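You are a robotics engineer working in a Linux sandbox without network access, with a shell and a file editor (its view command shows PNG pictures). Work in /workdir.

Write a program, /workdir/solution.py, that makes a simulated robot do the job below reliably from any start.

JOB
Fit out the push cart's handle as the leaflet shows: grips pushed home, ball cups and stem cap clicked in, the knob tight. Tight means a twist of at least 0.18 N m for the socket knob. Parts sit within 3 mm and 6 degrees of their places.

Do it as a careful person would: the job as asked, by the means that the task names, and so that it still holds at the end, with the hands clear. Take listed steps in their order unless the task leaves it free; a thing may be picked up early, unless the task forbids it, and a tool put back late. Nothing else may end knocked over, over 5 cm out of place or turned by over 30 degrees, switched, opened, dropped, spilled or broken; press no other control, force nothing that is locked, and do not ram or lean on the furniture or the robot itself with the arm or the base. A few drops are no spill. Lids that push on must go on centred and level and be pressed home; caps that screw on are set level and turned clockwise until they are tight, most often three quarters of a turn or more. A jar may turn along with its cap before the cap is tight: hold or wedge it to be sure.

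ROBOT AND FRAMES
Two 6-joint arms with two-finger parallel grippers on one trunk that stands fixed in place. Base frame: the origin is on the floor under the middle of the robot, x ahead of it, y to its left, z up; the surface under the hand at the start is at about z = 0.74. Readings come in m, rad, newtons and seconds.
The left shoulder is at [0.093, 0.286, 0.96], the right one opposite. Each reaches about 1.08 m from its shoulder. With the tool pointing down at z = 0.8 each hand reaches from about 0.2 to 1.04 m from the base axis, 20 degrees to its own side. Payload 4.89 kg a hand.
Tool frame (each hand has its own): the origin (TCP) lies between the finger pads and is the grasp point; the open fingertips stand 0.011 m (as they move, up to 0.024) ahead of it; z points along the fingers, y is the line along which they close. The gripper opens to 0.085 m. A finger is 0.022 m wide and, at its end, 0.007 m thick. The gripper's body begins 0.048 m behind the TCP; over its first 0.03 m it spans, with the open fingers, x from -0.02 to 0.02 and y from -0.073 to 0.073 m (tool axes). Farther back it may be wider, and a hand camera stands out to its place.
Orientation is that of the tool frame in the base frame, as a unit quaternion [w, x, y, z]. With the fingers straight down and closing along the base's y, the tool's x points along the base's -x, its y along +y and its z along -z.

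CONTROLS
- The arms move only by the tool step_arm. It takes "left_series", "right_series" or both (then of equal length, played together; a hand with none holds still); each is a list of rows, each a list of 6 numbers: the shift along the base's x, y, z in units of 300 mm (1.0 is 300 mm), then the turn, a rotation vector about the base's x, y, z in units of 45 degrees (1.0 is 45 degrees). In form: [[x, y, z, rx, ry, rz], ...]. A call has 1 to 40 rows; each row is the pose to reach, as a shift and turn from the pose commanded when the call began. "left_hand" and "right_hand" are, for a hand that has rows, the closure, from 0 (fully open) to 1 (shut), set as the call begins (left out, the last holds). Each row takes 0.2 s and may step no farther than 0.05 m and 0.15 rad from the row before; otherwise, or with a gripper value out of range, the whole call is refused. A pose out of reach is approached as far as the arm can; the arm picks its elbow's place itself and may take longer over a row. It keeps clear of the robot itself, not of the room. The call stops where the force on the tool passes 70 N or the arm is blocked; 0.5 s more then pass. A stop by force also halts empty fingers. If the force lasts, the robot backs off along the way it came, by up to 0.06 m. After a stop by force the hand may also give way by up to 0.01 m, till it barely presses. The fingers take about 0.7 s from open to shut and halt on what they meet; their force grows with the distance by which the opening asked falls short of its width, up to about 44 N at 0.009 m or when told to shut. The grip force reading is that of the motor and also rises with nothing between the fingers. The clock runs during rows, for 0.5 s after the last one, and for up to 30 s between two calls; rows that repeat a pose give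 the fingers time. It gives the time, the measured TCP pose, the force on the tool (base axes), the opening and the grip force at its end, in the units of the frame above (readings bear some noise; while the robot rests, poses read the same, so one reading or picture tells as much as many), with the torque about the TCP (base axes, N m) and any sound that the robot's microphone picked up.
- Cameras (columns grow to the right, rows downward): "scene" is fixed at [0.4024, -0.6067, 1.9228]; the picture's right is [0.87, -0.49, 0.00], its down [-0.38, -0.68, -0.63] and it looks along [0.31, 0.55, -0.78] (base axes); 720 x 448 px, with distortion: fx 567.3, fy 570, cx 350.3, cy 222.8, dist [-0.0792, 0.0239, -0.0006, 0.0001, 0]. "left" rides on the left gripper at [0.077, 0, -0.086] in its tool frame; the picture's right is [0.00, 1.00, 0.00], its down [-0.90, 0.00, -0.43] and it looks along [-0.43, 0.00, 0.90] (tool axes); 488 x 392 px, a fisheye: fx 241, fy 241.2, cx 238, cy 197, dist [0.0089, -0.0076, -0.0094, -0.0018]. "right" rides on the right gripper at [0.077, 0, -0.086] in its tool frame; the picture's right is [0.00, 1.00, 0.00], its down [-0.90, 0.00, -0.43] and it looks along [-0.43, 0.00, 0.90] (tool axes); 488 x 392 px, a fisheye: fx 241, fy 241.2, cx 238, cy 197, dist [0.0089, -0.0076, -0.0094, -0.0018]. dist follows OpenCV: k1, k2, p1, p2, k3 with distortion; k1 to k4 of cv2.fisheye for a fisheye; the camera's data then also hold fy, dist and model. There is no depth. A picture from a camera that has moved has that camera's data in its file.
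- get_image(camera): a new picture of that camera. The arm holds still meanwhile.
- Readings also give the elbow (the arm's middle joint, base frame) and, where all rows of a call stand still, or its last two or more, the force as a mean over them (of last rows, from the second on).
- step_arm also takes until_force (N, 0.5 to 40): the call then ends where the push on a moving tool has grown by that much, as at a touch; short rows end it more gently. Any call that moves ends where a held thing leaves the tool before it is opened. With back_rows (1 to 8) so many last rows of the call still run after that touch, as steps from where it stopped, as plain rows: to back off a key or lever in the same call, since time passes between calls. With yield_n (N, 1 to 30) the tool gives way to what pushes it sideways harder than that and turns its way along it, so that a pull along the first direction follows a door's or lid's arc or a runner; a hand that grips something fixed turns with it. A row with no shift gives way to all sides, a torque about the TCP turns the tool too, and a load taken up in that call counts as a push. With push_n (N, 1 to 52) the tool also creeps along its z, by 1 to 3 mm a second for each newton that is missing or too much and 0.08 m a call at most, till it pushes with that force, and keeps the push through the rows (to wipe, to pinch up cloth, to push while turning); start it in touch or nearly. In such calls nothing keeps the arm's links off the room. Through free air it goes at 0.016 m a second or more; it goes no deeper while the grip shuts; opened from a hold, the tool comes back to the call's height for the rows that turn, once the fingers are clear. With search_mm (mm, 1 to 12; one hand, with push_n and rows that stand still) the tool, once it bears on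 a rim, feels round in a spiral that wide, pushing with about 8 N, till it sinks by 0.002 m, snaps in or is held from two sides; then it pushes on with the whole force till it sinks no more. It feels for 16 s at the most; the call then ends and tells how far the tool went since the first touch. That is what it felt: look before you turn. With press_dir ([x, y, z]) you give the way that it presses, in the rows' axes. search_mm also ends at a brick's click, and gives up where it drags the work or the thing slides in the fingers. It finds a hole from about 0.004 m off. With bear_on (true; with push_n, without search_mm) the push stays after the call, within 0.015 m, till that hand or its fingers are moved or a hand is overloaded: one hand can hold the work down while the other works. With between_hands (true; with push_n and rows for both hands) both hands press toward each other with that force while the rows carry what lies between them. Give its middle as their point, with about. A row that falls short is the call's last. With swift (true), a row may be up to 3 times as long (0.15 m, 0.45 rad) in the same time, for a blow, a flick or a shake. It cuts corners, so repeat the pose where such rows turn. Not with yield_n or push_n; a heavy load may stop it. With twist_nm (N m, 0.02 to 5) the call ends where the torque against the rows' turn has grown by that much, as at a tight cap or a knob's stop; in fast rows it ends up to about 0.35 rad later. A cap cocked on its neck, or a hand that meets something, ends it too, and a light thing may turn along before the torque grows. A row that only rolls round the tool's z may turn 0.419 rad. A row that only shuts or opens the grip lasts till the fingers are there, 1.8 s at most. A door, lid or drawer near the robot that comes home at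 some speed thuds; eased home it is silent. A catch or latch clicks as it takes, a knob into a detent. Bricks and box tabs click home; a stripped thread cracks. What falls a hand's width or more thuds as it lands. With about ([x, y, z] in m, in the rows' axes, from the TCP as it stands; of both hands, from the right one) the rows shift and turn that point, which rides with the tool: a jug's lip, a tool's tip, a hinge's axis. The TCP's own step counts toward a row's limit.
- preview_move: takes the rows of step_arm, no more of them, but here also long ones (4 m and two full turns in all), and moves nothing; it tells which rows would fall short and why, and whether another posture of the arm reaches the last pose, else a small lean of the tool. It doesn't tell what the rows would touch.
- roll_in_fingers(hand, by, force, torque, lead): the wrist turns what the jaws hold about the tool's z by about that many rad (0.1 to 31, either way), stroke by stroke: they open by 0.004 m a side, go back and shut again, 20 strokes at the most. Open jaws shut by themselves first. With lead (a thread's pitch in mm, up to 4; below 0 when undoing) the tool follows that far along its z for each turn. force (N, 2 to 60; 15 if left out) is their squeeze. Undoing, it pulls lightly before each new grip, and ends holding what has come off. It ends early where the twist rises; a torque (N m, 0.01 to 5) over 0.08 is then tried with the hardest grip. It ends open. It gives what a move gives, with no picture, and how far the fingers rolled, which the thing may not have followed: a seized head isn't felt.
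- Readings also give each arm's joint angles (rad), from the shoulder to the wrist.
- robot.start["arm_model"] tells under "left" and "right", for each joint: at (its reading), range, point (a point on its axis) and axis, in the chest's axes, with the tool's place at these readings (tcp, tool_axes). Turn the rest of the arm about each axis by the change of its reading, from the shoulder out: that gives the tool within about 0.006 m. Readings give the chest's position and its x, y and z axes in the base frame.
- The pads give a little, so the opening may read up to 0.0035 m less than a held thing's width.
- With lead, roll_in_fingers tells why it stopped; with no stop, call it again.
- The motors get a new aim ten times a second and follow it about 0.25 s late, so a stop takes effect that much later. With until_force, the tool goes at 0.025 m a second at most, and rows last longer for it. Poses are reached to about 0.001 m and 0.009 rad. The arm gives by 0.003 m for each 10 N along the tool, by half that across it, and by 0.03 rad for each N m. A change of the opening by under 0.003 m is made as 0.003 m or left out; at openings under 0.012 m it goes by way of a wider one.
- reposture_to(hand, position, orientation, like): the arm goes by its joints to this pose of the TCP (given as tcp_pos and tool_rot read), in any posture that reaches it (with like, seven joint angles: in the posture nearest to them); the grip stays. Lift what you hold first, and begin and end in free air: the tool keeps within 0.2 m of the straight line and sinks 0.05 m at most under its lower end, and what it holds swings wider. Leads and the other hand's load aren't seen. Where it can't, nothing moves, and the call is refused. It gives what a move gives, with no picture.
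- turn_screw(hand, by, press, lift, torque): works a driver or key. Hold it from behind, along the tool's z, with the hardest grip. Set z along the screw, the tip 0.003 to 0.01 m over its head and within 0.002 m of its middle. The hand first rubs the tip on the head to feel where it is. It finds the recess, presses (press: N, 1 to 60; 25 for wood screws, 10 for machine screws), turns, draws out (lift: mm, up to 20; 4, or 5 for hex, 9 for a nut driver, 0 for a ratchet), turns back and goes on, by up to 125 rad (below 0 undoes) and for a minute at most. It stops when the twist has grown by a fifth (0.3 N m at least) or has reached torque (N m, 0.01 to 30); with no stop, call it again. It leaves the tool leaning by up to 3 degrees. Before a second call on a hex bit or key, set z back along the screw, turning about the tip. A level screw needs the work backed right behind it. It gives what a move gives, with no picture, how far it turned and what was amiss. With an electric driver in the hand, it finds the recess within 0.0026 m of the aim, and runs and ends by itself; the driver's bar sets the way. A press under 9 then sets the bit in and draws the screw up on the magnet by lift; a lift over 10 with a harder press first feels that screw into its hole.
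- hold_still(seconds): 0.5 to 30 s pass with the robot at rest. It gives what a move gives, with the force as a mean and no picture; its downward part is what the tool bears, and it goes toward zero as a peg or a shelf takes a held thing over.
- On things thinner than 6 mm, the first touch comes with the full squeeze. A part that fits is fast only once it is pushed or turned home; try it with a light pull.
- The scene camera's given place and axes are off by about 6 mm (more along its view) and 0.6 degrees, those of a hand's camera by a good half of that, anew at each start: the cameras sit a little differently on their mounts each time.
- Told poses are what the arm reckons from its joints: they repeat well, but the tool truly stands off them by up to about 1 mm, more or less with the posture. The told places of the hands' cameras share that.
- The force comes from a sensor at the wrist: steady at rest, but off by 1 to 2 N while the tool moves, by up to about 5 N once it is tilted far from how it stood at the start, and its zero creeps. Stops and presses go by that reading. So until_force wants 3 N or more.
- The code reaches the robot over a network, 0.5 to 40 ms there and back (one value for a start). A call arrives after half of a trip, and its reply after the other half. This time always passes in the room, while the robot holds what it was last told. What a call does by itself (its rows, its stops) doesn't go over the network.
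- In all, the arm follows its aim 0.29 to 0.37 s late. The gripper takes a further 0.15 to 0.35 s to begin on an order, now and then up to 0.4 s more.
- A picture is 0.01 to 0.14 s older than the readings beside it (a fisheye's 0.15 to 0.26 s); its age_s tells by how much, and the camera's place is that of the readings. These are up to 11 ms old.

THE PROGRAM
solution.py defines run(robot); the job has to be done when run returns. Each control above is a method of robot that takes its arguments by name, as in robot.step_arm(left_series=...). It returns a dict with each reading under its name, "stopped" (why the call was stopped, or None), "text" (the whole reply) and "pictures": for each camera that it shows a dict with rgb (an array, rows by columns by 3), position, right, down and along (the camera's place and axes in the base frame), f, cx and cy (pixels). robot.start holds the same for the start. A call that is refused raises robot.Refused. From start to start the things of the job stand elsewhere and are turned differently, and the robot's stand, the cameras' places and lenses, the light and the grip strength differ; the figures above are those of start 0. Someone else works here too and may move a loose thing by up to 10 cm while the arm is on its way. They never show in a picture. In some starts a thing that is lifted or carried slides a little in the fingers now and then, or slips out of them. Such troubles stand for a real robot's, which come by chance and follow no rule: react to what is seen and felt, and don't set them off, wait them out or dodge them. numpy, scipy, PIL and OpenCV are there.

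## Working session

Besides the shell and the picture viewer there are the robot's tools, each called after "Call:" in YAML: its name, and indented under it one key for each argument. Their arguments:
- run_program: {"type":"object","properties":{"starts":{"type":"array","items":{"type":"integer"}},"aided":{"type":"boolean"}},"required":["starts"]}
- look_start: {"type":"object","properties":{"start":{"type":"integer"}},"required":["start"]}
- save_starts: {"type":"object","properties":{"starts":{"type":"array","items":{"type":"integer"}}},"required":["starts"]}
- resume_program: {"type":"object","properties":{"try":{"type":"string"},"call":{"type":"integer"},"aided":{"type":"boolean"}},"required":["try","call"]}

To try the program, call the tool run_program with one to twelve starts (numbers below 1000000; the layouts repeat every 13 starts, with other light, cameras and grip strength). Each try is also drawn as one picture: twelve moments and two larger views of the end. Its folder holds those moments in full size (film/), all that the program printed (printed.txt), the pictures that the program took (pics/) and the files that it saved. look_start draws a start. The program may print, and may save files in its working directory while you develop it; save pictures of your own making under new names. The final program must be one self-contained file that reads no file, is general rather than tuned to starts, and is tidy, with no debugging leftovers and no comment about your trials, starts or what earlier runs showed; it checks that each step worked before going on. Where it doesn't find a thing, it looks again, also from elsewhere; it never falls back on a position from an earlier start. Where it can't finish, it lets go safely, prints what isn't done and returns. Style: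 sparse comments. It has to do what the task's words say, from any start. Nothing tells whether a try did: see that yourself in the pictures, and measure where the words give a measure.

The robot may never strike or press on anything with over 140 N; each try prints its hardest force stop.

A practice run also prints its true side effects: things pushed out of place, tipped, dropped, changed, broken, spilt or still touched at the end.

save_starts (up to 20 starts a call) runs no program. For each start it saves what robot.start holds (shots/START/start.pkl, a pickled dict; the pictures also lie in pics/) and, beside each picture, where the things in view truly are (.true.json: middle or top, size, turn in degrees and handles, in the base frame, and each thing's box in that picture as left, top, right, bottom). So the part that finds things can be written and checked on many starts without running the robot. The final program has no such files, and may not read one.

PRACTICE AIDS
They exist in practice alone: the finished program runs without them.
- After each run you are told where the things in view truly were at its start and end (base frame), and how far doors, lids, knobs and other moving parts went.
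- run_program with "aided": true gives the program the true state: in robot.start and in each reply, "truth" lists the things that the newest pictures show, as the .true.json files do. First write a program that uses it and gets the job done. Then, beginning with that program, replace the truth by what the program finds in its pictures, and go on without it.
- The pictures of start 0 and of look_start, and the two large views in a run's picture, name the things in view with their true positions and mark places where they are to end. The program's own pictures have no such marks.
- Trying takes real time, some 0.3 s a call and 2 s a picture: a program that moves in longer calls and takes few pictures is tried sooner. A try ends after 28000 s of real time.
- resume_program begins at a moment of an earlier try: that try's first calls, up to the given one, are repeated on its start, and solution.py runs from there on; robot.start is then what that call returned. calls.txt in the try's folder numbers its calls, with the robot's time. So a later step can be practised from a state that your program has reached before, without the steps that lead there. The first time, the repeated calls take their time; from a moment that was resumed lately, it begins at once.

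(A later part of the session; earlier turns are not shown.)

```bash
cd /workdir && cat p3_vision.py p4_finding.py
```

```text
# ---------------------------------------------------------------- vision

_TILT = np.arcsin(0.4301)
MOUNT = frame([0.0767, 0, -0.0862], np.array([[0, -np.cos(_TILT), -np.sin(_TILT)], [1, 0, 0],
                                              [0, -np.sin(_TILT), np.cos(_TILT)]]))
WOOD_TINT = np.array([0.17, -0.28])


def ramp(value, low, high):
    return np.clip((value - low) / (high - low), 0, 1)


def contour(world, piece, eye):
    """Those of a convex piece's points that form its outline as seen from the eye."""
    rays = world[piece] - eye
    ahead = unit(rays.mean(0))
    side = unit(np.cross(ahead, [0.6, 0.7, 0.1]))
    flat = rays @ np.c_[side, np.cross(ahead, side)] / np.maximum(rays @ ahead, 1e-3)[:, None]
    return piece[cv2.convexHull(flat.astype(np.float32), returnPoints=False)[:, 0]]


class Eye:
    """What is learnt about a hand's camera: how it sits on its mount, and its colour cast."""

    def __init__(self):
        self.seat = np.zeros(6)
        self.cast = None


class View:
    def __init__(self, picture, eye, opening):
        self.eye, self.opening = eye, opening
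        self.rgb = np.asarray(picture["rgb"], np.float32)
        self.focal = np.array([picture["f"], picture.get("fy", picture["f"])])
        self.centre = np.array([picture["cx"], picture["cy"]])
        self.lens = np.asarray(picture["dist"], float)
        axes = np.array([picture["right"], picture["down"], picture["along"]], float).T
        self.told = frame(picture["position"], Rotation.from_matrix(axes).as_matrix())
        self.tool = self.told @ inv(MOUNT)
        level = np.log(cv2.GaussianBlur(self.rgb, (0, 0), 0.7) + 6)
        self.light = level[..., 1]
        self.tint = level[..., [0, 2]] - level[..., 1:2]
        self.fingers = finger_shape(opening)
        self._maps, self._open = {}, None

    def camera(self, seat=None):
        return self.told @ nudged(np.eye(4), self.eye.seat if seat is None else seat)

    def project(self, points, camera=None):
        camera = self.camera() if camera is None else camera
        local = (np.asarray(points) - camera[:3, 3]) @ camera[:3, :3]
        off = np.hypot(local[..., 0], local[..., 1]) + 1e-12
        angle = np.arctan2(off, local[..., 2])
        square = np.minimum(angle, 1.25) ** 2
        k = self.lens
        bent = angle * (1 + square * (k[0] + square * (k[1] + square * (k[2] + square * k[3]))))
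        return local[..., :2] * (bent / off)[..., None] * self.focal + self.centre

    def sample(self, image, pixels, order=1):
        return map_coordinates(image, [pixels[..., 1], pixels[..., 0]], order=order, mode="nearest")

    def framed(self, pixels, margin=5):
        height, width = self.light.shape
        return ((pixels > margin) & (pixels < np.array([width, height]) - 1 - margin)).all(-1) \
            & (norm((pixels - self.centre) / self.focal, axis=-1) < 1.02)

    def cover(self, things, margin):
        """True where the picture shows one of the things, each a shape with its pose."""
        mask = np.zeros(self.light.shape, np.uint8)
        eye = self.camera()[:3, 3]
        for shape, pose in things:
            world = carry(pose, shape.points)
            for piece in shape.pieces:
                loop = world[contour(world, piece, eye)]
                edges = loop[:, None] + np.arange(6)[:, None] / 6 * (np.roll(loop, -1, 0) - loop)[:, None]
                cv2.fillPoly(mask, [(self.project(edges.reshape(-1, 3)) * 16).round().astype(np.int32)], 1, shift=4)
        return cv2.dilate(mask, np.ones((2 * margin + 1, 2 * margin + 1))) > 0

    def open_sight(self):
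        """1 where the picture shows the room, 0 where it shows the gripper or nothing."""
        if self._open is None:
            grid = np.dstack(np.meshgrid(np.arange(self.light.shape[1]), np.arange(self.light.shape[0])))
            self._open = (self.framed(grid, 1) & ~self.cover([(self.fingers, self.tool)], 3)).astype(np.float32)
        return self._open

    def visible(self, points, blockers):
        pixels = self.project(points)
        seen = self.framed(pixels) & (self.sample(self.open_sight(), pixels, 0) > 0)
        for shape, pose in blockers:
            seen &= ~shape.pierced(pose, self.camera()[:3, 3], points)
        return seen

    def filling(self, shape, pose, blockers=()):
        """The share of a thing that should be in sight, and how much of that has its colour."""
        points = carry(pose, shape.core)
        seen = self.visible(points, blockers)
        like = self.sample(self.likeness(shape.colour), self.project(points))
        return seen.mean(), like[seen].sum() / max(seen.sum(), 1)

    def learn_cast(self):
        seen = (self.open_sight() > 0) & (self.light > np.percentile(self.light, 50))
        tint = self.tint[seen]
        tint = tint[(tint[:, 0] - tint[:, 1] > 0.28) & (tint[:, 0] > 0)]
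        self.eye.cast = np.median(tint, 0) - WOOD_TINT

    def likeness(self, colour):
        """How much each pixel has a part's colour, from 0 to 1."""
        if colour not in self._maps:
            red, blue = np.moveaxis(self.tint - self.eye.cast, -1, 0)
            neutral = ramp(red - blue, 0.33, 0.15) * ramp(red - blue, -0.4, -0.25) * ramp(abs(red + blue), 0.5, 0.3)
            wood = ramp(abs(red - blue - 0.45), 0.22, 0.15) * ramp(abs(red + blue + 0.11), 0.25, 0.15) \
                * ramp(self.light, 2.8, 3.3)
            brighter = self.light - np.median(self.light[wood > 0.5]) if (wood > 0.5).any() else 0
            if colour == "wood":
                found = wood
            elif colour == "grey":
                found = neutral
            elif colour == "dark":
                found = np.maximum(neutral * ramp(brighter, 0.6, 0.35),
                                   ramp(brighter, -0.9, -1.5) * ramp(np.hypot(red, blue), 0.6, 0.4))
            elif colour == "white":
                found = ramp(red - blue, 0.40, 0.25) * ramp(abs(red + blue), 0.5, 0.3) * ramp(brighter, -0.1, 0.3)
            elif colour == "red":
                found = ramp(red, 0.22, 0.45) * ramp(red + 1.3 * blue, -0.05, 0.15)
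            elif colour == "green":
                found = ramp(-red, 0.0, 0.22) * ramp(-blue, 0.03, 0.2)
            elif colour == "blue":
                found = ramp(blue - red, 0.1, 0.38)
            elif colour == "orange":
                found = ramp(red - blue, 0.8, 1.1) * ramp(red + 0.35 * blue, 0.0, 0.12) * ramp(red + 1.1 * blue, 0.0, -0.15)
            else:
                found = ramp(-blue, 0.45, 0.8) * ramp(red + 0.3 * blue, 0.2, 0.08) * ramp(red, -0.1, 0.05)
            self._maps[colour] = found.astype(np.float32)
        return self._maps[colour]

    def bench_map(self, image, z, cell, low, high):
        """The image as seen from straight above, laid on the level plane z; rows run along x."""
        x, y = np.meshgrid(np.arange(low[0], high[0], cell), np.arange(low[1], high[1], cell), indexing="ij")
        pixels = self.project(np.dstack([x, y, np.full_like(x, z)])).astype(np.float32)
        return cv2.remap(image, pixels[..., 0], pixels[..., 1], cv2.INTER_LINEAR)


class Outline:
    """Points on the edges that a posed shape should show in a view, and the edge strength across each."""

    STEP = 0.25

    def __init__(self, view, shape, pose, blockers=(), spacing=2.5):
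        self.view, self.shape = view, shape
        eye = view.camera()[:3, 3]
        world = carry(pose, shape.points)
        loops = [(contour(world, piece, eye), k) for k, piece in enumerate(shape.pieces)]
        for rim in shape.rims:
            spokes = world[rim] - world[rim].mean(0)
            facing = unit(np.cross(spokes, np.roll(spokes, -1, 0)).sum(0))
            if facing @ unit(eye - world[rim].mean(0)) > 0.15:
                loops.append((rim, -1))
        pixels = view.project(world)
        columns = [self._walk(loop, pixels, spacing, owner) for loop, owner in loops]
        first, second, share, sense, owner = np.hstack([np.zeros((5, 0))] + columns)
        self.first, self.second, self.share = first.astype(int), second.astype(int), share[:, None]
        self.total = len(share)
        points = self.points(world)
        self.pixels = view.project(points)
        along = unit(view.project(points + 1e-3 * (world[self.second] - world[self.first])) - self.pixels)
        self.normals = sense[:, None] * np.c_[along[:, 1], -along[:, 0]]
        self.outer = owner >= 0
        short = 1 - 2 * MM / norm(points - eye, axis=1)
        keep = ~shape.pierced(pose, eye, points, np.where(self.outer, np.inf, short), owner)
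        self.total = keep.sum()
        keep &= view.framed(self.pixels)
        for other, place in list(blockers) + [(view.fingers, view.tool)]:
            keep &= ~other.pierced(place, eye, points, short)
        for name in ("first", "second", "share", "pixels", "normals", "outer"):
            setattr(self, name, getattr(self, name)[keep])

    @staticmethod
    def _walk(loop, pixels, spacing, owner):
        after = np.roll(loop, -1)
        a, b = pixels[loop], pixels[after]
        marks = np.r_[0, np.cumsum(norm(b - a, axis=1) + 1e-9)]
        count = int(np.clip(marks[-1] / spacing, 8, 200))
        place = np.interp((np.arange(count) + 0.5) / count * marks[-1], marks, np.arange(len(marks)))
        edge = place.astype(int)
        sense = np.sign((a[:, 0] * b[:, 1] - a[:, 1] * b[:, 0]).sum())
        return np.array([loop[edge], after[edge], place - edge, np.full(count, sense), np.full(count, owner)])

    def points(self, world):
        return world[self.first] * (1 - self.share) + world[self.second] * self.share

    def offsets(self, world, camera=None):
        return ((self.view.project(self.points(world), camera) - self.pixels) * self.normals).sum(1)

    def scan(self, reach):
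        self.span = np.arange(-reach - 3, reach + 3.01, self.STEP)
        line = self.pixels[:, None] + self.span[None, :, None] * self.normals[:, None]
        side = 0.7 * self.normals[:, None, ::-1] * [1, -1]
        profile = np.dstack([sum(self.view.sample(self.view.rgb[..., c], line + k * side) for k in (-1, 0, 1)) / 3
                             for c in range(3)])
        self.slope = norm(gaussian_filter1d(profile, 2.6, axis=1, order=1), axis=2) / self.STEP
        contrast = self.slope / (gaussian_filter1d(profile.mean(2), 6, axis=1) + 25)
        self.strength = contrast / (contrast + 0.12)
        self.merit = self.strength - 0.7 * gaussian_filter1d(self.strength, 8, axis=1)
        if self.shape.colour:
            like = self.view.sample(self.view.likeness(self.shape.colour), line)
            fall = -gaussian_filter1d(like, 5, axis=1, order=1) / self.STEP
            self.merit = self.merit + self.outer[:, None] * np.clip(fall, -0.1, 0.3)
        return self

    def merit_at(self, offsets):
        column = np.clip(np.round((offsets - self.span[0]) / self.STEP).astype(int), 0, len(self.span) - 1)
        return self.merit[np.arange(len(self.pixels)), column].sum(-1)

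    def snap(self, around, window):
        """The nearest clear edge to each point: its offset, and a weight that is 0 where there is none."""
        slope, rows = self.slope, np.arange(len(self.pixels))
        peak = np.zeros(slope.shape, bool)
        peak[:, 1:-1] = (slope[:, 1:-1] >= slope[:, :-2]) & (slope[:, 1:-1] > slope[:, 2:])
        away = (self.span - around[:, None]) / window
        worth = peak * self.strength * np.exp(-away ** 2) * (abs(away) < 1) * (self.strength > 0.2)
        best = np.clip(worth.argmax(1), 1, slope.shape[1] - 2)
        left, top, right = slope[rows, best - 1], slope[rows, best], slope[rows, best + 1]
        fine = np.clip((left - right) / (2 * (left - 2 * top + right) - 1e-9), -1, 1)
        return self.span[best] + fine * self.STEP, (worth[rows, best] > 0) * self.strength[rows, best]


def fit_pose(views, shape, pose, freedom, sweep=(), blockers=(), held=False):
    """Fits a pose to the views' edges. freedom lists steps (shift, turn) of one standard deviation each;
    sweep gives, for the first few, how many of them to search to either side. A held thing's pose and
    steps are in the tool's frame. Returns the pose and the share of the visible outline that was found."""
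    freedom = np.array(freedom, float)
    amount = np.zeros(len(freedom))

    def placed(view, x):
        moved = nudged(pose, x @ freedom)
        return view.tool @ moved if held else moved

    def offsets(lines, x):
        return [line.offsets(carry(placed(line.view, x), shape.points)) for line in lines]

    support = 0.0
    for width, window in ((np.array(sweep, float), 2.0), (np.array(sweep, float) / 5, 1.5), (np.zeros(0), 1.2)):
        lines = [Outline(view, shape, placed(view, amount), blockers) for view in views]
        lines = [line for line in lines if len(line.pixels) > 5]
        if sum(len(line.pixels) for line in lines) < 0.2 * sum(line.total for line in lines) or not lines:
            return pose, 0.0
        rates = [np.array(column).T * 10 for column in
                 zip(*[offsets(lines, amount + 0.1 * step) for step in np.eye(len(freedom))])]
        extent = np.array([max(np.percentile(abs(rate[:, k]), 90) for rate in rates) for k in range(len(width))]) * width
        for line in lines:
            line.scan(min(np.ceil(norm(extent)), 40) + 2)
        jump = np.zeros(len(freedom))
        if len(width):
            most = int(12000 ** (1 / len(width)) / 2)
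            grid = np.array(list(itertools.product(*[np.linspace(-w, w, 2 * int(np.clip(e / 0.7, 1, most)) + 1)
                                                     for w, e in zip(width, extent)])))
            merit = sum(line.merit_at(grid @ rate[:, :len(width)].T) for line, rate in zip(lines, rates))
            jump[:len(width)] = grid[merit.argmax()]
        marks = [line.snap(rate @ jump, window) for line, rate in zip(lines, rates)]
        target, weight = (np.concatenate(column) for column in zip(*marks))
        # One more unknown: blur makes a whole outline look a little too wide or too narrow.
        rate = np.c_[np.vstack(rates), 0.3 * np.concatenate([line.outer for line in lines])]
        jump = np.r_[jump, 0]
        loose = np.r_[1 / np.maximum(np.array(sweep, float), 1), np.ones(len(jump) - len(sweep))]
        for _ in range(6):
            trust = weight / (1 + ((rate @ jump - target) / 0.6) ** 2)
            jump = np.linalg.solve(rate.T @ (trust[:, None] * rate) + np.diag(loose ** 2),
                                   rate.T @ (trust * target) - loose ** 2 * np.r_[amount, 0])
        amount = amount + jump[:-1]
        support = np.mean((weight > 0) & (abs(rate @ jump - target) < 0.8))
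    return nudged(pose, amount @ freedom), support


def steps(pivot=(0, 0, 0), **sizes):
    """Steps for fit_pose by axis name: x, y, z in mm; rx, ry, rz in degrees about a pivot off the origin."""
    names = ["x", "y", "z", "rx", "ry", "rz"]
    rows = [np.eye(6)[names.index(name)] * size * (DEG if name[0] == "r" else MM) for name, size in sizes.items()]
    return [np.r_[row[:3] + np.cross(pivot, row[3:]), row[3:]] for row in rows]

# ---------------------------------------------------------------- finding things

AREA_LOW, AREA_HIGH = np.array([0.5, -0.5]), np.array([1.2, 0.75])


def evidence(views, colour, levels, cell, low, high, known=()):
    """For each level, a plan of the share of the views that show that colour there."""
    free = [view.open_sight() * ~view.cover(known, 2) for view in views]
    layers = [np.dstack([sight, sight * view.likeness(colour)]) for view, sight in zip(views, free)]
    sums = [sum(view.bench_map(layer, z, cell, low, high) for view, layer in zip(views, layers)) for z in levels]
    return [total[..., 1] / np.maximum(total[..., 0], 1) for total in sums]


def spot(views, shape, rest, period, known=(), low=AREA_LOW, high=AREA_HIGH, cell=2 * MM, most=6):
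    """Rough poses of a thing, turned about the vertical from its pose at rest, the likeliest first."""
    heights = carry(rest, shape.points[shape.pieces[0]])[:, 2]
    levels = heights.min() + np.array([0.5, 0.9]) * np.ptp(heights)
    half = int(norm(carry(rest, shape.points)[:, :2], axis=1).max() / cell) + 7
    plans = evidence(views, shape.colour, levels, cell, low - half * cell, high + half * cell, known)
    grid = np.indices((2 * half + 1, 2 * half + 1)).reshape(2, -1).T * cell - half * cell
    cuts = [shape.distances(rest, np.c_[grid, np.full(len(grid), z)]).reshape(2 * half + 1, -1) for z in levels]
    masks = [(ramp(cut, cell / 2, -cell / 2), ramp(abs(cut - 7 * MM), 5 * MM, 3 * MM)) for cut in cuts]
    kernels = [(inside / inside.sum() - around / around.sum()).astype(np.float32) for inside, around in masks]
    yaws = np.arange(0, period, min(3.0 / half, 12 * DEG)) if period else [0.0]
    spins = [cv2.getRotationMatrix2D((half, half), yaw / DEG, 1) for yaw in yaws]
    best, which = np.full(plans[0].shape, -1.0), np.zeros(plans[0].shape)
    for yaw, spin in zip(yaws, spins):
        score = sum(cv2.filter2D(plan, -1, cv2.warpAffine(kernel, spin, kernel.shape), borderType=cv2.BORDER_CONSTANT)
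                    for plan, kernel in zip(plans, kernels)) / 2
        which[score > best], best = yaw, np.maximum(best, score)
    best, which = best[half:-half, half:-half], which[half:-half, half:-half]
    peaks = np.argwhere((best == maximum_filter(best, 11)) & (best > 0.2))
    peaks = sorted(peaks, key=lambda peak: -best[tuple(peak)])[:most]
    return [(frame([*(low + peak * cell), 0], yaw=which[tuple(peak)]) @ rest, best[tuple(peak)]) for peak in peaks]


def refine(views, kind, pose, blockers, sweep=8):
    """Fits a loose part's pose to the nearest views that show it; also returns how well it fits, from 0 to 1."""
    views = sorted((view for view in views if view.filling(kind.shape, pose, blockers)[0] > 0.4),
                   key=lambda view: norm(view.camera()[:3, 3] - pose[:3, 3]))[:3]
    if kind in PEGS and pose[2, 2] > 0.9:
        blockers = [*blockers, (SUNK, frame([*pose[:2, 3], BENCH]))]
    if not views:
        return pose, 0.0
    turns = {"rz": 1.0} if kind.period else {}
    leans = {"rx": 2.0, "ry": 2.0} if kind is TEES else {}
    freedom = steps(pose[:3, :3] @ kind.shape.middle, x=1, y=1, **turns, z=0.15, **leans)
    reach = (sweep, sweep) + ((30 if kind is KNOBS else sweep),) * len(turns)
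    pose, support = fit_pose(views, kind.shape, pose, freedom, reach, blockers)
    coloured = np.median([view.filling(kind.shape, pose, blockers)[1] for view in views])
    return pose, support * max(coloured, ramp(support, 0.55, 0.95))


def find(views, kind, known, low, high, count=1):
    """The poses of up to count parts of a kind that stand between two corners and are none of the known things."""
    rough = spot(views, kind.shape, frame((BENCH + kind.rest * MM) * UP), kind.period * DEG, known, low, high,
                 most=count + 5)
    fitted = [(*refine(views, kind, pose, known), score) for pose, score in rough]
    found = []
    for pose, quality, score in sorted(fitted, key=lambda entry: -entry[1] - entry[2]):
        if quality > 0.3 and quality + score > 0.8 and all(norm(pose[:3, 3] - other[:3, 3]) > 0.02 for other in found):
            found.append(pose)
    return found[:count]


def refit_held(view, kind, held, blockers):
    """A part's pose in the tool, which is kept close to held unless it has clearly slid; and how well it fits."""
    shape = sleeve(view.opening / (kind.width * MM)) if kind is GRIPS else kind.shape
    pivot = held[:3, :3] @ kind.hold * MM
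    rest = {"rx": 0.5 if kind is TEES else 0.2, **({"rz": 0.3} if kind.period else {})}

    def fitted(start, sweep, **sizes):
        return fit_pose([view], shape, start, steps(pivot, **sizes, **rest), sweep, blockers, held=True)

    def settled(start):
        return fitted(start, (3,), y=0.5, x=0.25, z=0.12, ry=0.8 if kind is TEES else 0.1)

    best = settled(held)
    if kind in PEGS:
        ways = [UP, -UP, -view.tool[2, :3]]
        rivals = [lambda: max((settled(shifted(held, way * far * MM)) for way in ways for far in range(3, 16, 2)),
                              key=lambda fit: fit[1])]
    else:
        rivals = [lambda: fitted(held, (15, 15), x=1, z=1, y=0.5, ry=0.3),
                  lambda: fitted(held, (11, 11, 9), x=1, z=1, ry=1.5, y=0.5)]
    for rival in rivals:
        if best[1] < 0.78:
            slid = rival()
            best = slid if slid[1] > best[1] + 0.14 else best
    return best


def rack_under(poses, margin, height):
    """The wooden block that a row of parts stands in."""
    first, last = max(itertools.combinations(poses, 2), key=lambda pair: norm(pair[0][:3, 3] - pair[1][:3, 3]))
    x, y = (last - first)[:2, 3] / MM
    return (Shape([slab(-margin, np.hypot(x, y) + margin, -margin, margin, 0, height)]),
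            frame([*first[:2, 3], BENCH], yaw=np.arctan2(y, x)))


def spot_bench_corner(views):
    """Where the bench's near edge and its right end meet."""
    cell = 4 * MM
    wood = evidence(views, "wood", [BENCH], cell, AREA_LOW, AREA_HIGH)[0]
    rows, columns = wood.shape
    shares = (wood[:, columns // 6:-columns // 6].mean(1), wood[rows // 6:rows // 2].mean(0))
    return AREA_LOW + cell * np.array([np.argmax(share > 0.55) for share in shares])


def spot_leaflet(views, known):
    """What to keep out of: the space behind the foot of the leaflet, which leans back."""
    cell, low = 4 * MM, np.array([0.9, AREA_LOW[1]])
    paper = (evidence(views, "white", [BENCH], cell, low, AREA_HIGH, known)[0] > 0.7).astype(np.uint8)
    patches = cv2.findContours(paper, cv2.RETR_EXTERNAL, cv2.CHAIN_APPROX_SIMPLE)[0]
    feet = [(cv2.convexHull(patch)[:, 0, ::-1] * cell + low) / MM for patch in patches if cv2.contourArea(patch) > 150]
    feet = [np.c_[foot, np.zeros(len(foot))] for foot in feet]
    return [(Shape([np.vstack([foot, foot + [150, 0, 300], foot + [300, 0, 0]])]), frame(BENCH * UP)) for foot in feet]


def calibrate(views, guess):
    """Finds the camera's seat and the console's pose together, from one hand's views of the console."""
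    eye = views[0].eye
    spread = np.r_[[3 * MM] * 3, [0.4 * DEG] * 3, 0.05, 0.05, 0.7 * MM, 0.001, 0.001, 0.2]
    freedom = steps(x=1, y=1, rz=0.3, z=3, rx=0.4, ry=0.4)
    alone = [fit_pose([view], CONSOLE, guess, freedom, (18, 18, 12)) for view in views]
    good = [(view, pose) for view, (pose, support) in zip(views, alone) if support > 0.35]
    if len(good) < 3:
        return None, np.inf
    views, poses = zip(*good)
    state = np.r_[eye.seat, np.zeros(6)] / spread
    for window in (1.5, 2.0, 1.2):
        lines = [Outline(view, CONSOLE, pose, spacing=2).scan(2) for view, pose in zip(views, poses)]
        marks = [line.snap(np.zeros(len(line.pixels)), window) for line in lines]

        def misfit(x):
            world = carry(nudged(guess, (x * spread)[6:]), CONSOLE.points)
            return np.concatenate([(line.offsets(world, line.view.camera((x * spread)[:6])) - target)
                                   * np.sqrt(weight) * np.where(line.outer, 0.4, 1.0)
                                   for line, (target, weight) in zip(lines, marks)] + [x])

        state = least_squares(misfit, state, loss="soft_l1", f_scale=0.4, max_nfev=15).x
        eye.seat = (state * spread)[:6]
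        poses = [nudged(guess, (state * spread)[6:])] * len(views)
    errors = misfit(state)[:-12]
    return poses[0], np.median(abs(errors[errors != 0]))
```

```bash
cd /workdir && cat p5_hands.py p6_plan.py hooks.py build.py ov.py
```

```text
# ---------------------------------------------------------------- the arms

DOWN = np.diag([-1.0, 1.0, -1.0])
OPEN = 0.085


class Trouble(Exception):
    """A step did not go as planned."""


def pointing(yaw, pitch=0.0):
    """Tool axes with the fingers down, closing across the heading yaw and swung toward it by pitch."""
    return turn(yaw * UP) @ turn([0, -pitch, 0]) @ DOWN


class Hand:
    def __init__(self, rig, side):
        self.rig, self.side = rig, side
        self.sign = 1 if side == "left" else -1
        self.base = np.array(rig.reply["chest position"]) + rig.reply["arm_model"][side]["point"][0]
        self.home = frame([0.62, 0.42 * self.sign + 0.04, 1.0], pointing(0))
        self.eye = Eye()
        self.bias = np.zeros(6)
        self.part = self.held = None

    def reading(self, name):
        return np.array(self.rig.reply[f"{self.side}_{name}"], float)

    @property
    def told(self):
        return frame(self.reading("tcp_pos"), Rotation.from_quat(np.roll(self.reading("tool_rot"), -1)).as_matrix())

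    @property
    def tool(self):
        return nudged(self.told, self.bias)

    @property
    def width(self):
        return float(self.reading("gripper_width"))

    def look(self):
        reply = self.rig.call("get_image", camera=self.side)
        view = View(reply["pictures"][self.side], self.eye, self.width)
        self.bias = between(self.told, view.tool)
        if self.eye.cast is None:
            view.learn_cast()
        return view

    def posture(self, pose):
        """For a tool pose: the arm's heading, its stretch from shoulder to wrist, and the wrist's roll and fold."""
        wrist = pose[:3, 3] - 0.242 * pose[:3, 2] - self.base
        bearing = np.arctan2(wrist[1], wrist[0]) + self.sign * np.arcsin(0.134 / max(norm(wrist[:2]), 0.134))
        ahead, side = heading(bearing), heading(bearing + np.pi / 2)
        link = unit(np.cross(pose[:3, 2], side))
        wrist = wrist - 0.1 * link
        roll = np.arctan2(-pose[:3, 0] @ np.cross(link, pose[:3, 2]), -pose[:3, 0] @ link)
        return bearing, np.hypot(wrist @ ahead, wrist[2]), roll, abs(pose[:3, 2] @ side)

    def reaches(self, pose):
        _, stretch, roll, fold = self.posture(pose)
        return 0.25 < stretch < 0.806 and abs(roll) < 2.8 and fold < 0.9

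    def _spread(self, pose):
        """A pose as position, lean from straight down, and yaw counted the way that the wrist can turn."""
        lean = swing(-UP, pose[:3, 2])
        bearing, _, roll, _ = self.posture(pose)
        yaw = yaw_of(turn(-lean) @ pose[:3, :3] @ DOWN)
        return np.r_[pose[:3, 3], lean, bearing + roll + wrap(yaw - bearing - roll)]

    def line(self, start, end, stride):
        """Poses from start, which is left out, to end."""
        a, b = self._spread(start), self._spread(end)
        count = int(max(norm(b[:3] - a[:3]) / stride, (norm(b[3:6] - a[3:6]) + abs(b[6] - a[6])) / 0.135)) + 1
        return [frame(row[:3], turn(row[3:6]) @ pointing(row[6])) for row in np.linspace(a, b, count + 1)[1:]]

    def order(self, poses, opening=None, start=None):
        start = self.tool if start is None else start
        rows = [(between(start, pose) / np.repeat([0.3, np.pi / 4], 3)).tolist() for pose in poses]
        order = {f"{self.side}_series": rows}
        if opening is not None:
            order[f"{self.side}_hand"] = float(np.clip(1 - opening / OPEN, 0, 1))
        return order

    def play(self, poses, opening=None, **options):
        """Runs through the poses, a row each; returns why the arm was stopped, if it was."""
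        start = self.tool
        while poses:
            count = min([40, len(poses)] + [k for k, pose in enumerate(poses) if norm(between(start, pose)[3:]) > 2.6])
            stopped = self.rig.call("step_arm", **self.order(poses[:count], opening, start), **options)["stopped"]
            if stopped and "left the tool" in stopped:
                raise Trouble("the part left the fingers")
            if stopped:
                return stopped
            start, poses = poses[count - 1], poses[count:]
        return None

    def move(self, *goals, opening=None, stride=0.04, rest=0):
        """Goes through free air by way of the goals."""
        poses, last = [], self.tool
        for goal in goals:
            if norm(between(last, goal)) > 1e-5:
                poses += poses[-1:] + self.line(last, goal, stride)
            last = goal
        stopped = self.play((poses or [last]) + [last] * rest, opening)
        miss = between(self.tool, last)
        if stopped or norm(miss[:3]) > 0.015 or norm(miss[3:]) > 0.1:
            raise Trouble(f"the {self.side} arm did not arrive: {stopped or 'it fell short'}")

    def feel(self, goal, force, stride=5 * MM):
        """Goes to the goal, or until it touches; returns whether it did touch."""
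        return bool(self.play(self.line(self.tool, goal, stride), until_force=force))

    def press(self, way, force, rows=8, **options):
        self.play([self.tool] * rows, push_n=force, press_dir=way.tolist(), **options)

    def jaws(self, opening):
        self.play([self.tool], opening)


class Rig:
    def __init__(self, robot):
        self.robot, self.reply = robot, robot.start
        self.hands = [Hand(self, "left"), Hand(self, "right")]
        self.snaps = 0

    def call(self, name, **arguments):
        try:
            self.reply = {**self.reply, **getattr(self.robot, name)(**arguments)}
        except self.robot.Refused as refusal:
            raise Trouble(f"{name} was refused: {refusal}") from refusal
        self.snaps += any(line.startswith("heard") and "snap" in line for line in self.reply["text"].splitlines())
        return self.reply

    def move_both(self, goals):
        lines = [hand.line(hand.tool, goal, 0.04) for hand, goal in zip(self.hands, goals)]
        count = max(map(len, lines)) + 2
        lines = [[hand.tool] + line + line[-1:] * (count - len(line)) for hand, line in zip(self.hands, lines)]
        for k in range(0, count, 20):
            orders = [hand.order(line[k + 1:k + 21], OPEN, line[k]) for hand, line in zip(self.hands, lines)]
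            if self.call("step_arm", **orders[0], **orders[1])["stopped"]:
                raise Trouble(f"the arms were stopped: {self.reply['stopped']}")


# ---------------------------------------------------------------- planning

ROOMY, TIGHT = 7 * MM, 1.5 * MM


@dataclass(eq=False)
class Part:
    kind: Kind
    pose: np.ndarray
    seated: bool = False


@dataclass
class Plan:
    hand: Hand
    grasp: np.ndarray        # the tool in the part's frame
    spin: np.ndarray         # relabels the part's pose by one of its symmetries
    goal: np.ndarray
    opening: float
    room: float
    cost: float


def clearance(points, poses, things, limit=0.015):
    """The least gap between the points, carried by each of the poses, and the things."""
    least = limit
    extent = norm(points, axis=1).max()
    for pose in poses:
        world = carry(pose, points)
        low, high = world.min(0) - limit, world.max(0) + limit
        for shape, place in things:
            middle = carry(place, shape.middle)
            if norm(middle - np.clip(middle, low, high)) < shape.radius:
                least = min(least, shape.distances(place, world, limit).min())
    return least


def hand_room(poses, opening, things):
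    points = hand_points(round(opening / MM))
    floor = min(carry(pose, points)[:, 2].min() for pose in poses) - BENCH
    return min(clearance(points, poses, things), floor + ROOMY - TIGHT)


def raised(pose, *heights):
    return [shifted(pose, height * MM * UP) for height in heights]


def spins(period):
    return [frame(yaw=angle * DEG) for angle in range(0, 360, period or 15)]


def grasps(kind, pitches):
    """The tool's poses in a part's frame, each with a cost."""
    ahead = finger_joints(kind.width * MM)[1]
    for pitch, across, around, along in itertools.product(pitches, kind.across, kind.around, kind.along):
        axes = pointing(across * DEG, pitch * DEG)
        beyond = (kind.hold[2] - kind.tip - 11 * abs(np.sin(pitch * DEG))) / np.cos(pitch * DEG)
        point = np.add(kind.hold, [along, 0, 0]) + (beyond - ahead) * axes[:, 2]
        cost = abs(pitch) / 30 + 0.05 * kind.around.index(around) + 0.3 * kind.along.index(along)
        yield frame(yaw=around * DEG) @ frame(point * MM, axes), cost + 0.6 * abs(np.cos(across * DEG)) * (kind is SOCKETS)


def way_out(kind, seat):
    return -seat[:3, 0] if kind is GRIPS else UP


def lane(kind, seat):
    """A part's poses on its way into its seat."""
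    return [shifted(seat, way_out(kind, seat) * out * MM) for out in np.arange(0, kind.entry + 22, 14)]


def best_of(hand, options, room_of):
    """Of triples of a cost, a label and a tool pose, the one that the hand reaches most easily and with room."""
    ranked = []
    for cost, label, pose in options:
        if all(map(hand.reaches, raised(pose, 0, 70))):
            _, stretch, roll, _ = hand.posture(pose)
            ranked.append((cost + 0.25 * abs(roll) + 10 * max(stretch - 0.76, 0), label, pose))
    best = (np.inf, None, -np.inf)
    for cost, label, pose in sorted(ranked, key=lambda entry: entry[0]):
        if cost < best[0]:
            room = room_of(label, pose)
            cost += 300 * max(ROOMY - room, 0)
            if room > TIGHT and cost < best[0]:
                best = (cost, label, room)
    return best


def plan_move(hands, part, goals, things, seating):
    """The best way to take a part to a goal, which is given for each hand; None if there is none."""
    kind, best = part.kind, None
    width = kind.width * MM
    pitches = (0,) if seating and kind is KNOBS else kind.pitches
    turns = [(0.5 * kind.keyed * abs(wrap(yaw_of(spin), (kind.period or 1) * DEG)), spin) for spin in spins(0)]
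    turns = turns[:1] if seating and kind.keyed else turns
    for grasp, cost in sorted(grasps(kind, pitches), key=lambda entry: entry[1]):
        for hand in hands:
            if best and best.cost <= cost:
                return best

            def room_to_take(label, pose):
                return hand_room(raised(pose, 0, 12, 25, 45), label[1], things) - (label[1] < width + 0.01) * MM

            def room_to_put(goal, pose):
                route = [place @ grasp for place in lane(kind, goal)] if seating else [pose]
                return hand_room(route + raised(route[-1], 20, 45) + raised(pose, 20), width + 6 * MM, things)

            takes = [(0, (spin, width + spare * MM), part.pose @ spin @ grasp)
                     for spin in spins(kind.period) for spare in (16, 8)]
            take_cost, take, take_room = best_of(hand, takes, room_to_take)
            if take is None:
                continue
            puts = [(extra, goals[hand] @ spin, goals[hand] @ spin @ grasp) for extra, spin in turns]
            put_cost, goal, _ = best_of(hand, puts, room_to_put)
            total = cost + take_cost + put_cost
            if goal is not None and (best is None or total < best.cost):
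                best = Plan(hand, grasp, take[0], goal, take[1], take_room, total)
    return best


def crowding(part, plan, others, gap):
    """The other parts that come within gap of the hand or the part as it is taken and seated."""
    kind, route = part.kind, lane(part.kind, plan.goal)
    sweeps = [(hand_points(round(plan.opening / MM)), raised(part.pose @ plan.spin @ plan.grasp, 0, 12, 25, 45)),
              (hand_points(round(kind.width + 6)), [pose @ plan.grasp for pose in route]),
              (kind.shape.skin(4 * MM), route)]
    return [other for other in others
            if any(clearance(points, poses, [(other.kind.shape, other.pose)]) < gap for points, poses in sweeps)]


def way_clear(part, tool, opening, things):
    """The level shift that draws a part out from under whatever overhangs it."""
    skin = part.kind.shape.skin(4 * MM)
    needed = min(clearance(skin, [part.pose], things) - 0.5 * MM, TIGHT)

    def overhead(shift):
        return clearance(skin, raised(shifted(part.pose, shift), 6, 14, 22, 32, 45), things)

    if overhead(np.zeros(3)) > needed:
        return np.zeros(3)
    for far, angle in itertools.product(range(10, 91, 10), range(0, 360, 20)):
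        path = [heading(angle * DEG) * gone * MM + 2 * MM * UP for gone in range(5, far + 1, 5)]
        if overhead(path[-1]) > 4 * MM and clearance(skin, [shifted(part.pose, gone) for gone in path], things) > needed \
                and hand_room([shifted(tool, gone) for gone in path], opening, things) > TIGHT:
            return path[-1]
    return np.zeros(3)


def stroke_start(hand, seat, grasp, things):
    """The knob's pose from which a clockwise stroke of one lobe leaves the fingers the most room."""
    poses = [seat @ frame(yaw=-angle * DEG) for angle in range(0, 360, 6)]
    rooms = [hand_room([pose @ grasp], (KNOBS.width + 8) * MM, things) - 0.001 * abs(hand.posture(pose @ grasp)[2])
             if hand.reaches(pose @ grasp) else -1 for pose in poses]
    return poses[np.argmax([np.roll(rooms, -k)[:13].min() for k in range(len(poses))])]


# ---- development hooks
import pickle, time, os, traceback
np.set_printoptions(precision=2,suppress=True,linewidth=170)
_n=[0]; _LOG=open('log.txt','w',buffering=1); _VIEWS=[]; _NOTES=[]
def _p(*a): print(*a,file=_LOG)
def log(*a): _p('   >',*[np.round(x,4).tolist() if isinstance(x,np.ndarray) and abs(x).max()<2 and x.size==3 else x for x in a])
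_call=Rig.call
_KNOWN=('tcp_pos','tool_rot','ft_force','wrist_torque','gripper_width','finger_force','joint angles','elbow','chest','time_s','joints allow','mean force')
def _logged(self,name,**a):
    r=_call(self,name,**a); _n[0]+=1
    if name=='get_image':
        _p(_n[0],'look',a['camera'])
        _VIEWS.append(dict(r['pictures'][a['camera']],cam=a['camera'],tag=str(_n[0]),w=r[a['camera']+'_gripper_width'],truth=r.get('truth')))
        return r
    h='left' if 'left_series' in a or a.get('hand')=='left' else 'right'
    o={k:(np.round(v,2).tolist() if not isinstance(v,str) else v) for k,v in a.items() if 'series' not in k and k!='press_dir'}
    _p(_n[0],h[0],len(a.get(h+'_series',[])),str(o or '').replace("'",""),'t',r['time_s'],r[h+'_tcp_pos'],'F',r[h+'_ft_force'],'M',r[h+'_wrist_torque'],'w',r[h+'_gripper_width'],r[h+'_finger_force'])
    for l in r['text'].split('\n'):
        if not any(x in l.split(':')[0] for x in _KNOWN): _p('   |',l.replace("the force on the tool changed by as much as was asked; the commanded pose now lies on the row's line, as far along as the tool got",'touch').replace('; the commanded pose is now the measured one','')[:200])
    return r
Rig.call=_logged
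def _true(kind,at):
    c=[t for t in (_VIEWS[-1]['truth'] or []) if kind.name.split()[-1] in t['name']] if _VIEWS else []
    return min(c,key=lambda t:norm(np.array(t['centre'])-at)) if c else None
def note(what,hand,part=None):
    part=part or hand.part; k=part.kind
    _NOTES.append(dict(what=what,n=_n[0],kind=k.name,side=hand.side,tool=hand.tool,held=hand.held.copy(),pose=part.pose.copy(),w=hand.width))
    if what=='aim':
        m=carry(hand.tool@hand.held,k.shape.middle); t=_true(k,m)
        if t and norm(t['centre']-m)<.04: log('TRUE slide',np.round((np.array(t['centre'])-m)@hand.tool[:3,:3]*1e3),'tilt',t['tilt'],'pitch',round(np.degrees(np.arccos(-hand.tool[2,2]))))
    if what=='done':
        t=_true(k,carry(part.pose,k.shape.middle))
        if t: log('TRUE',t['centre'],t['yaw'],t['tilt'])
def show(v,items,tag,k=2):
    im=cv2.resize(np.ascontiguousarray(v.rgb[:,:,::-1]),None,fx=k,fy=k,interpolation=cv2.INTER_CUBIC)
    im=(255*(np.clip(im,0,255)/255)**.7).astype(np.uint8)
    for shape,pose in items:
        L=Outline(v,shape,pose,spacing=3)
        for q,o in zip(L.pixels,L.outer):
            q=((q+.5)*k-.5).round().astype(int); im[q[1]:q[1]+2,q[0]:q[0]+2]=(255,0,255) if o else (0,255,255)
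    cv2.imwrite(f'd{_n[0]:03d}_{tag}.jpg',im[::-1,::-1])
def _dump(job):
    st=dict(parts=[(p.kind.name,p.pose,p.seated) for p in job.parts],fixtures=[([s.points[i]/MM for i in s.pieces],p) for s,p in job.fixtures],
        console=[job.console[h] for h in job.hands],eyes=[(h.eye.seat,h.eye.cast,h.bias,h.base) for h in job.hands],corner=job.corner,n=_n[0])
    pickle.dump(st,open(f'state{_n[0]:03d}.pkl','wb'))
    _save()
def _save():
    for v in _VIEWS: v['rgb']=np.asarray(v['rgb'],np.uint8)
    pickle.dump(_VIEWS,open('views.pkl','wb')); pickle.dump(_NOTES,open('notes.pkl','wb'))
def finish(job): _dump(job); _p('END',_n[0])
def restore(Job,robot,st):
    if 'arm_model' not in robot.start: robot.start['arm_model']={s:{'point':[[.06,y,0]]} for s,y in (('left',.42),('right',-.42))}
    job=Job(robot); K={k.name:k for k in STEPS}
    job.parts=[Part(K[n],p,s) for n,p,s in st['parts']]; job.fixtures=[(Shape(a),p) for a,p in st['fixtures']]; job.corner=st['corner']
    for h,c,e in zip(job.hands,st['console'],st['eyes']): job.console[h]=c; h.eye.seat,h.eye.cast,h.bias,h.base=e
    return job
def begin(Job,robot):
    if RESUME is None:
        job=Job(robot); job.survey(); _dump(job); _p('STATE',_n[0],'survey'); return job
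    st=pickle.loads(RESUME); _n[0]=st['n']
    return restore(Job,robot,st)
def wanted(job,kind,seat):
    if ONLY and not any(o in kind.name for o in ONLY): return False
    g=job.console[job.hands[0]]@seat
    if any(p.kind is kind and p.seated and norm(p.pose[:2,3]-g[:2,3])<.012 for p in job.parts): return False
    _dump(job); _p('STATE',_n[0],kind.name); return True
_run=run
def run(robot):
    try: _run(robot)
    except Exception:
        _p(traceback.format_exc()); _save(); raise
import sys
# usage: build.py [only,kinds|-] [state.pkl]
src=''.join(open(f'/workdir/{f}.py').read() for f in ('p1_geometry','p2_models','p3_vision','p4_finding','p5_hands','p6_plan','p7_job','hooks'))
only=sys.argv[1].split(',') if len(sys.argv)>1 and sys.argv[1]!='-' else []
src+=f"ONLY={only!r}\nRESUME={open(sys.argv[2],'rb').read() if len(sys.argv)>2 else None!r}\n"
open('/workdir/solution.py','w').write(src)
import sys,cv2,glob,numpy as np
# ov.py run:call[,call..] ...   tiles the overlays
ims=[]
crop=True
for a in sys.argv[1:]:
    if a=='full': crop=False; continue
    r,c=a.split(':')
    for n in c.split(','):
        for f in sorted(glob.glob(f'/workdir/runs/{r.replace("_","_start")}/d{int(n):03d}_*.jpg')):
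            im=cv2.imread(f)
            im=im[90:590,238:738] if crop else cv2.resize(im,None,fx=.62,fy=.62,interpolation=cv2.INTER_AREA)
            im=np.ascontiguousarray(im); cv2.putText(im,r+' '+f.split('/')[-1][1:-4],(4,16),0,.55,(0,255,0),2); ims.append(im)
n=3 if len(ims)>4 or len(ims)==3 else 2
ims+=[ims[0]*0]*(-len(ims)%n)
cv2.imwrite('/workdir/v/a.png',np.vstack([np.hstack(ims[i:i+n]) for i in range(0,len(ims),n)]))
```

```bash
cd /workdir && python3 build.py && python3 -c "import solution" && rm -f log.txt
```

```text
(no output)
```

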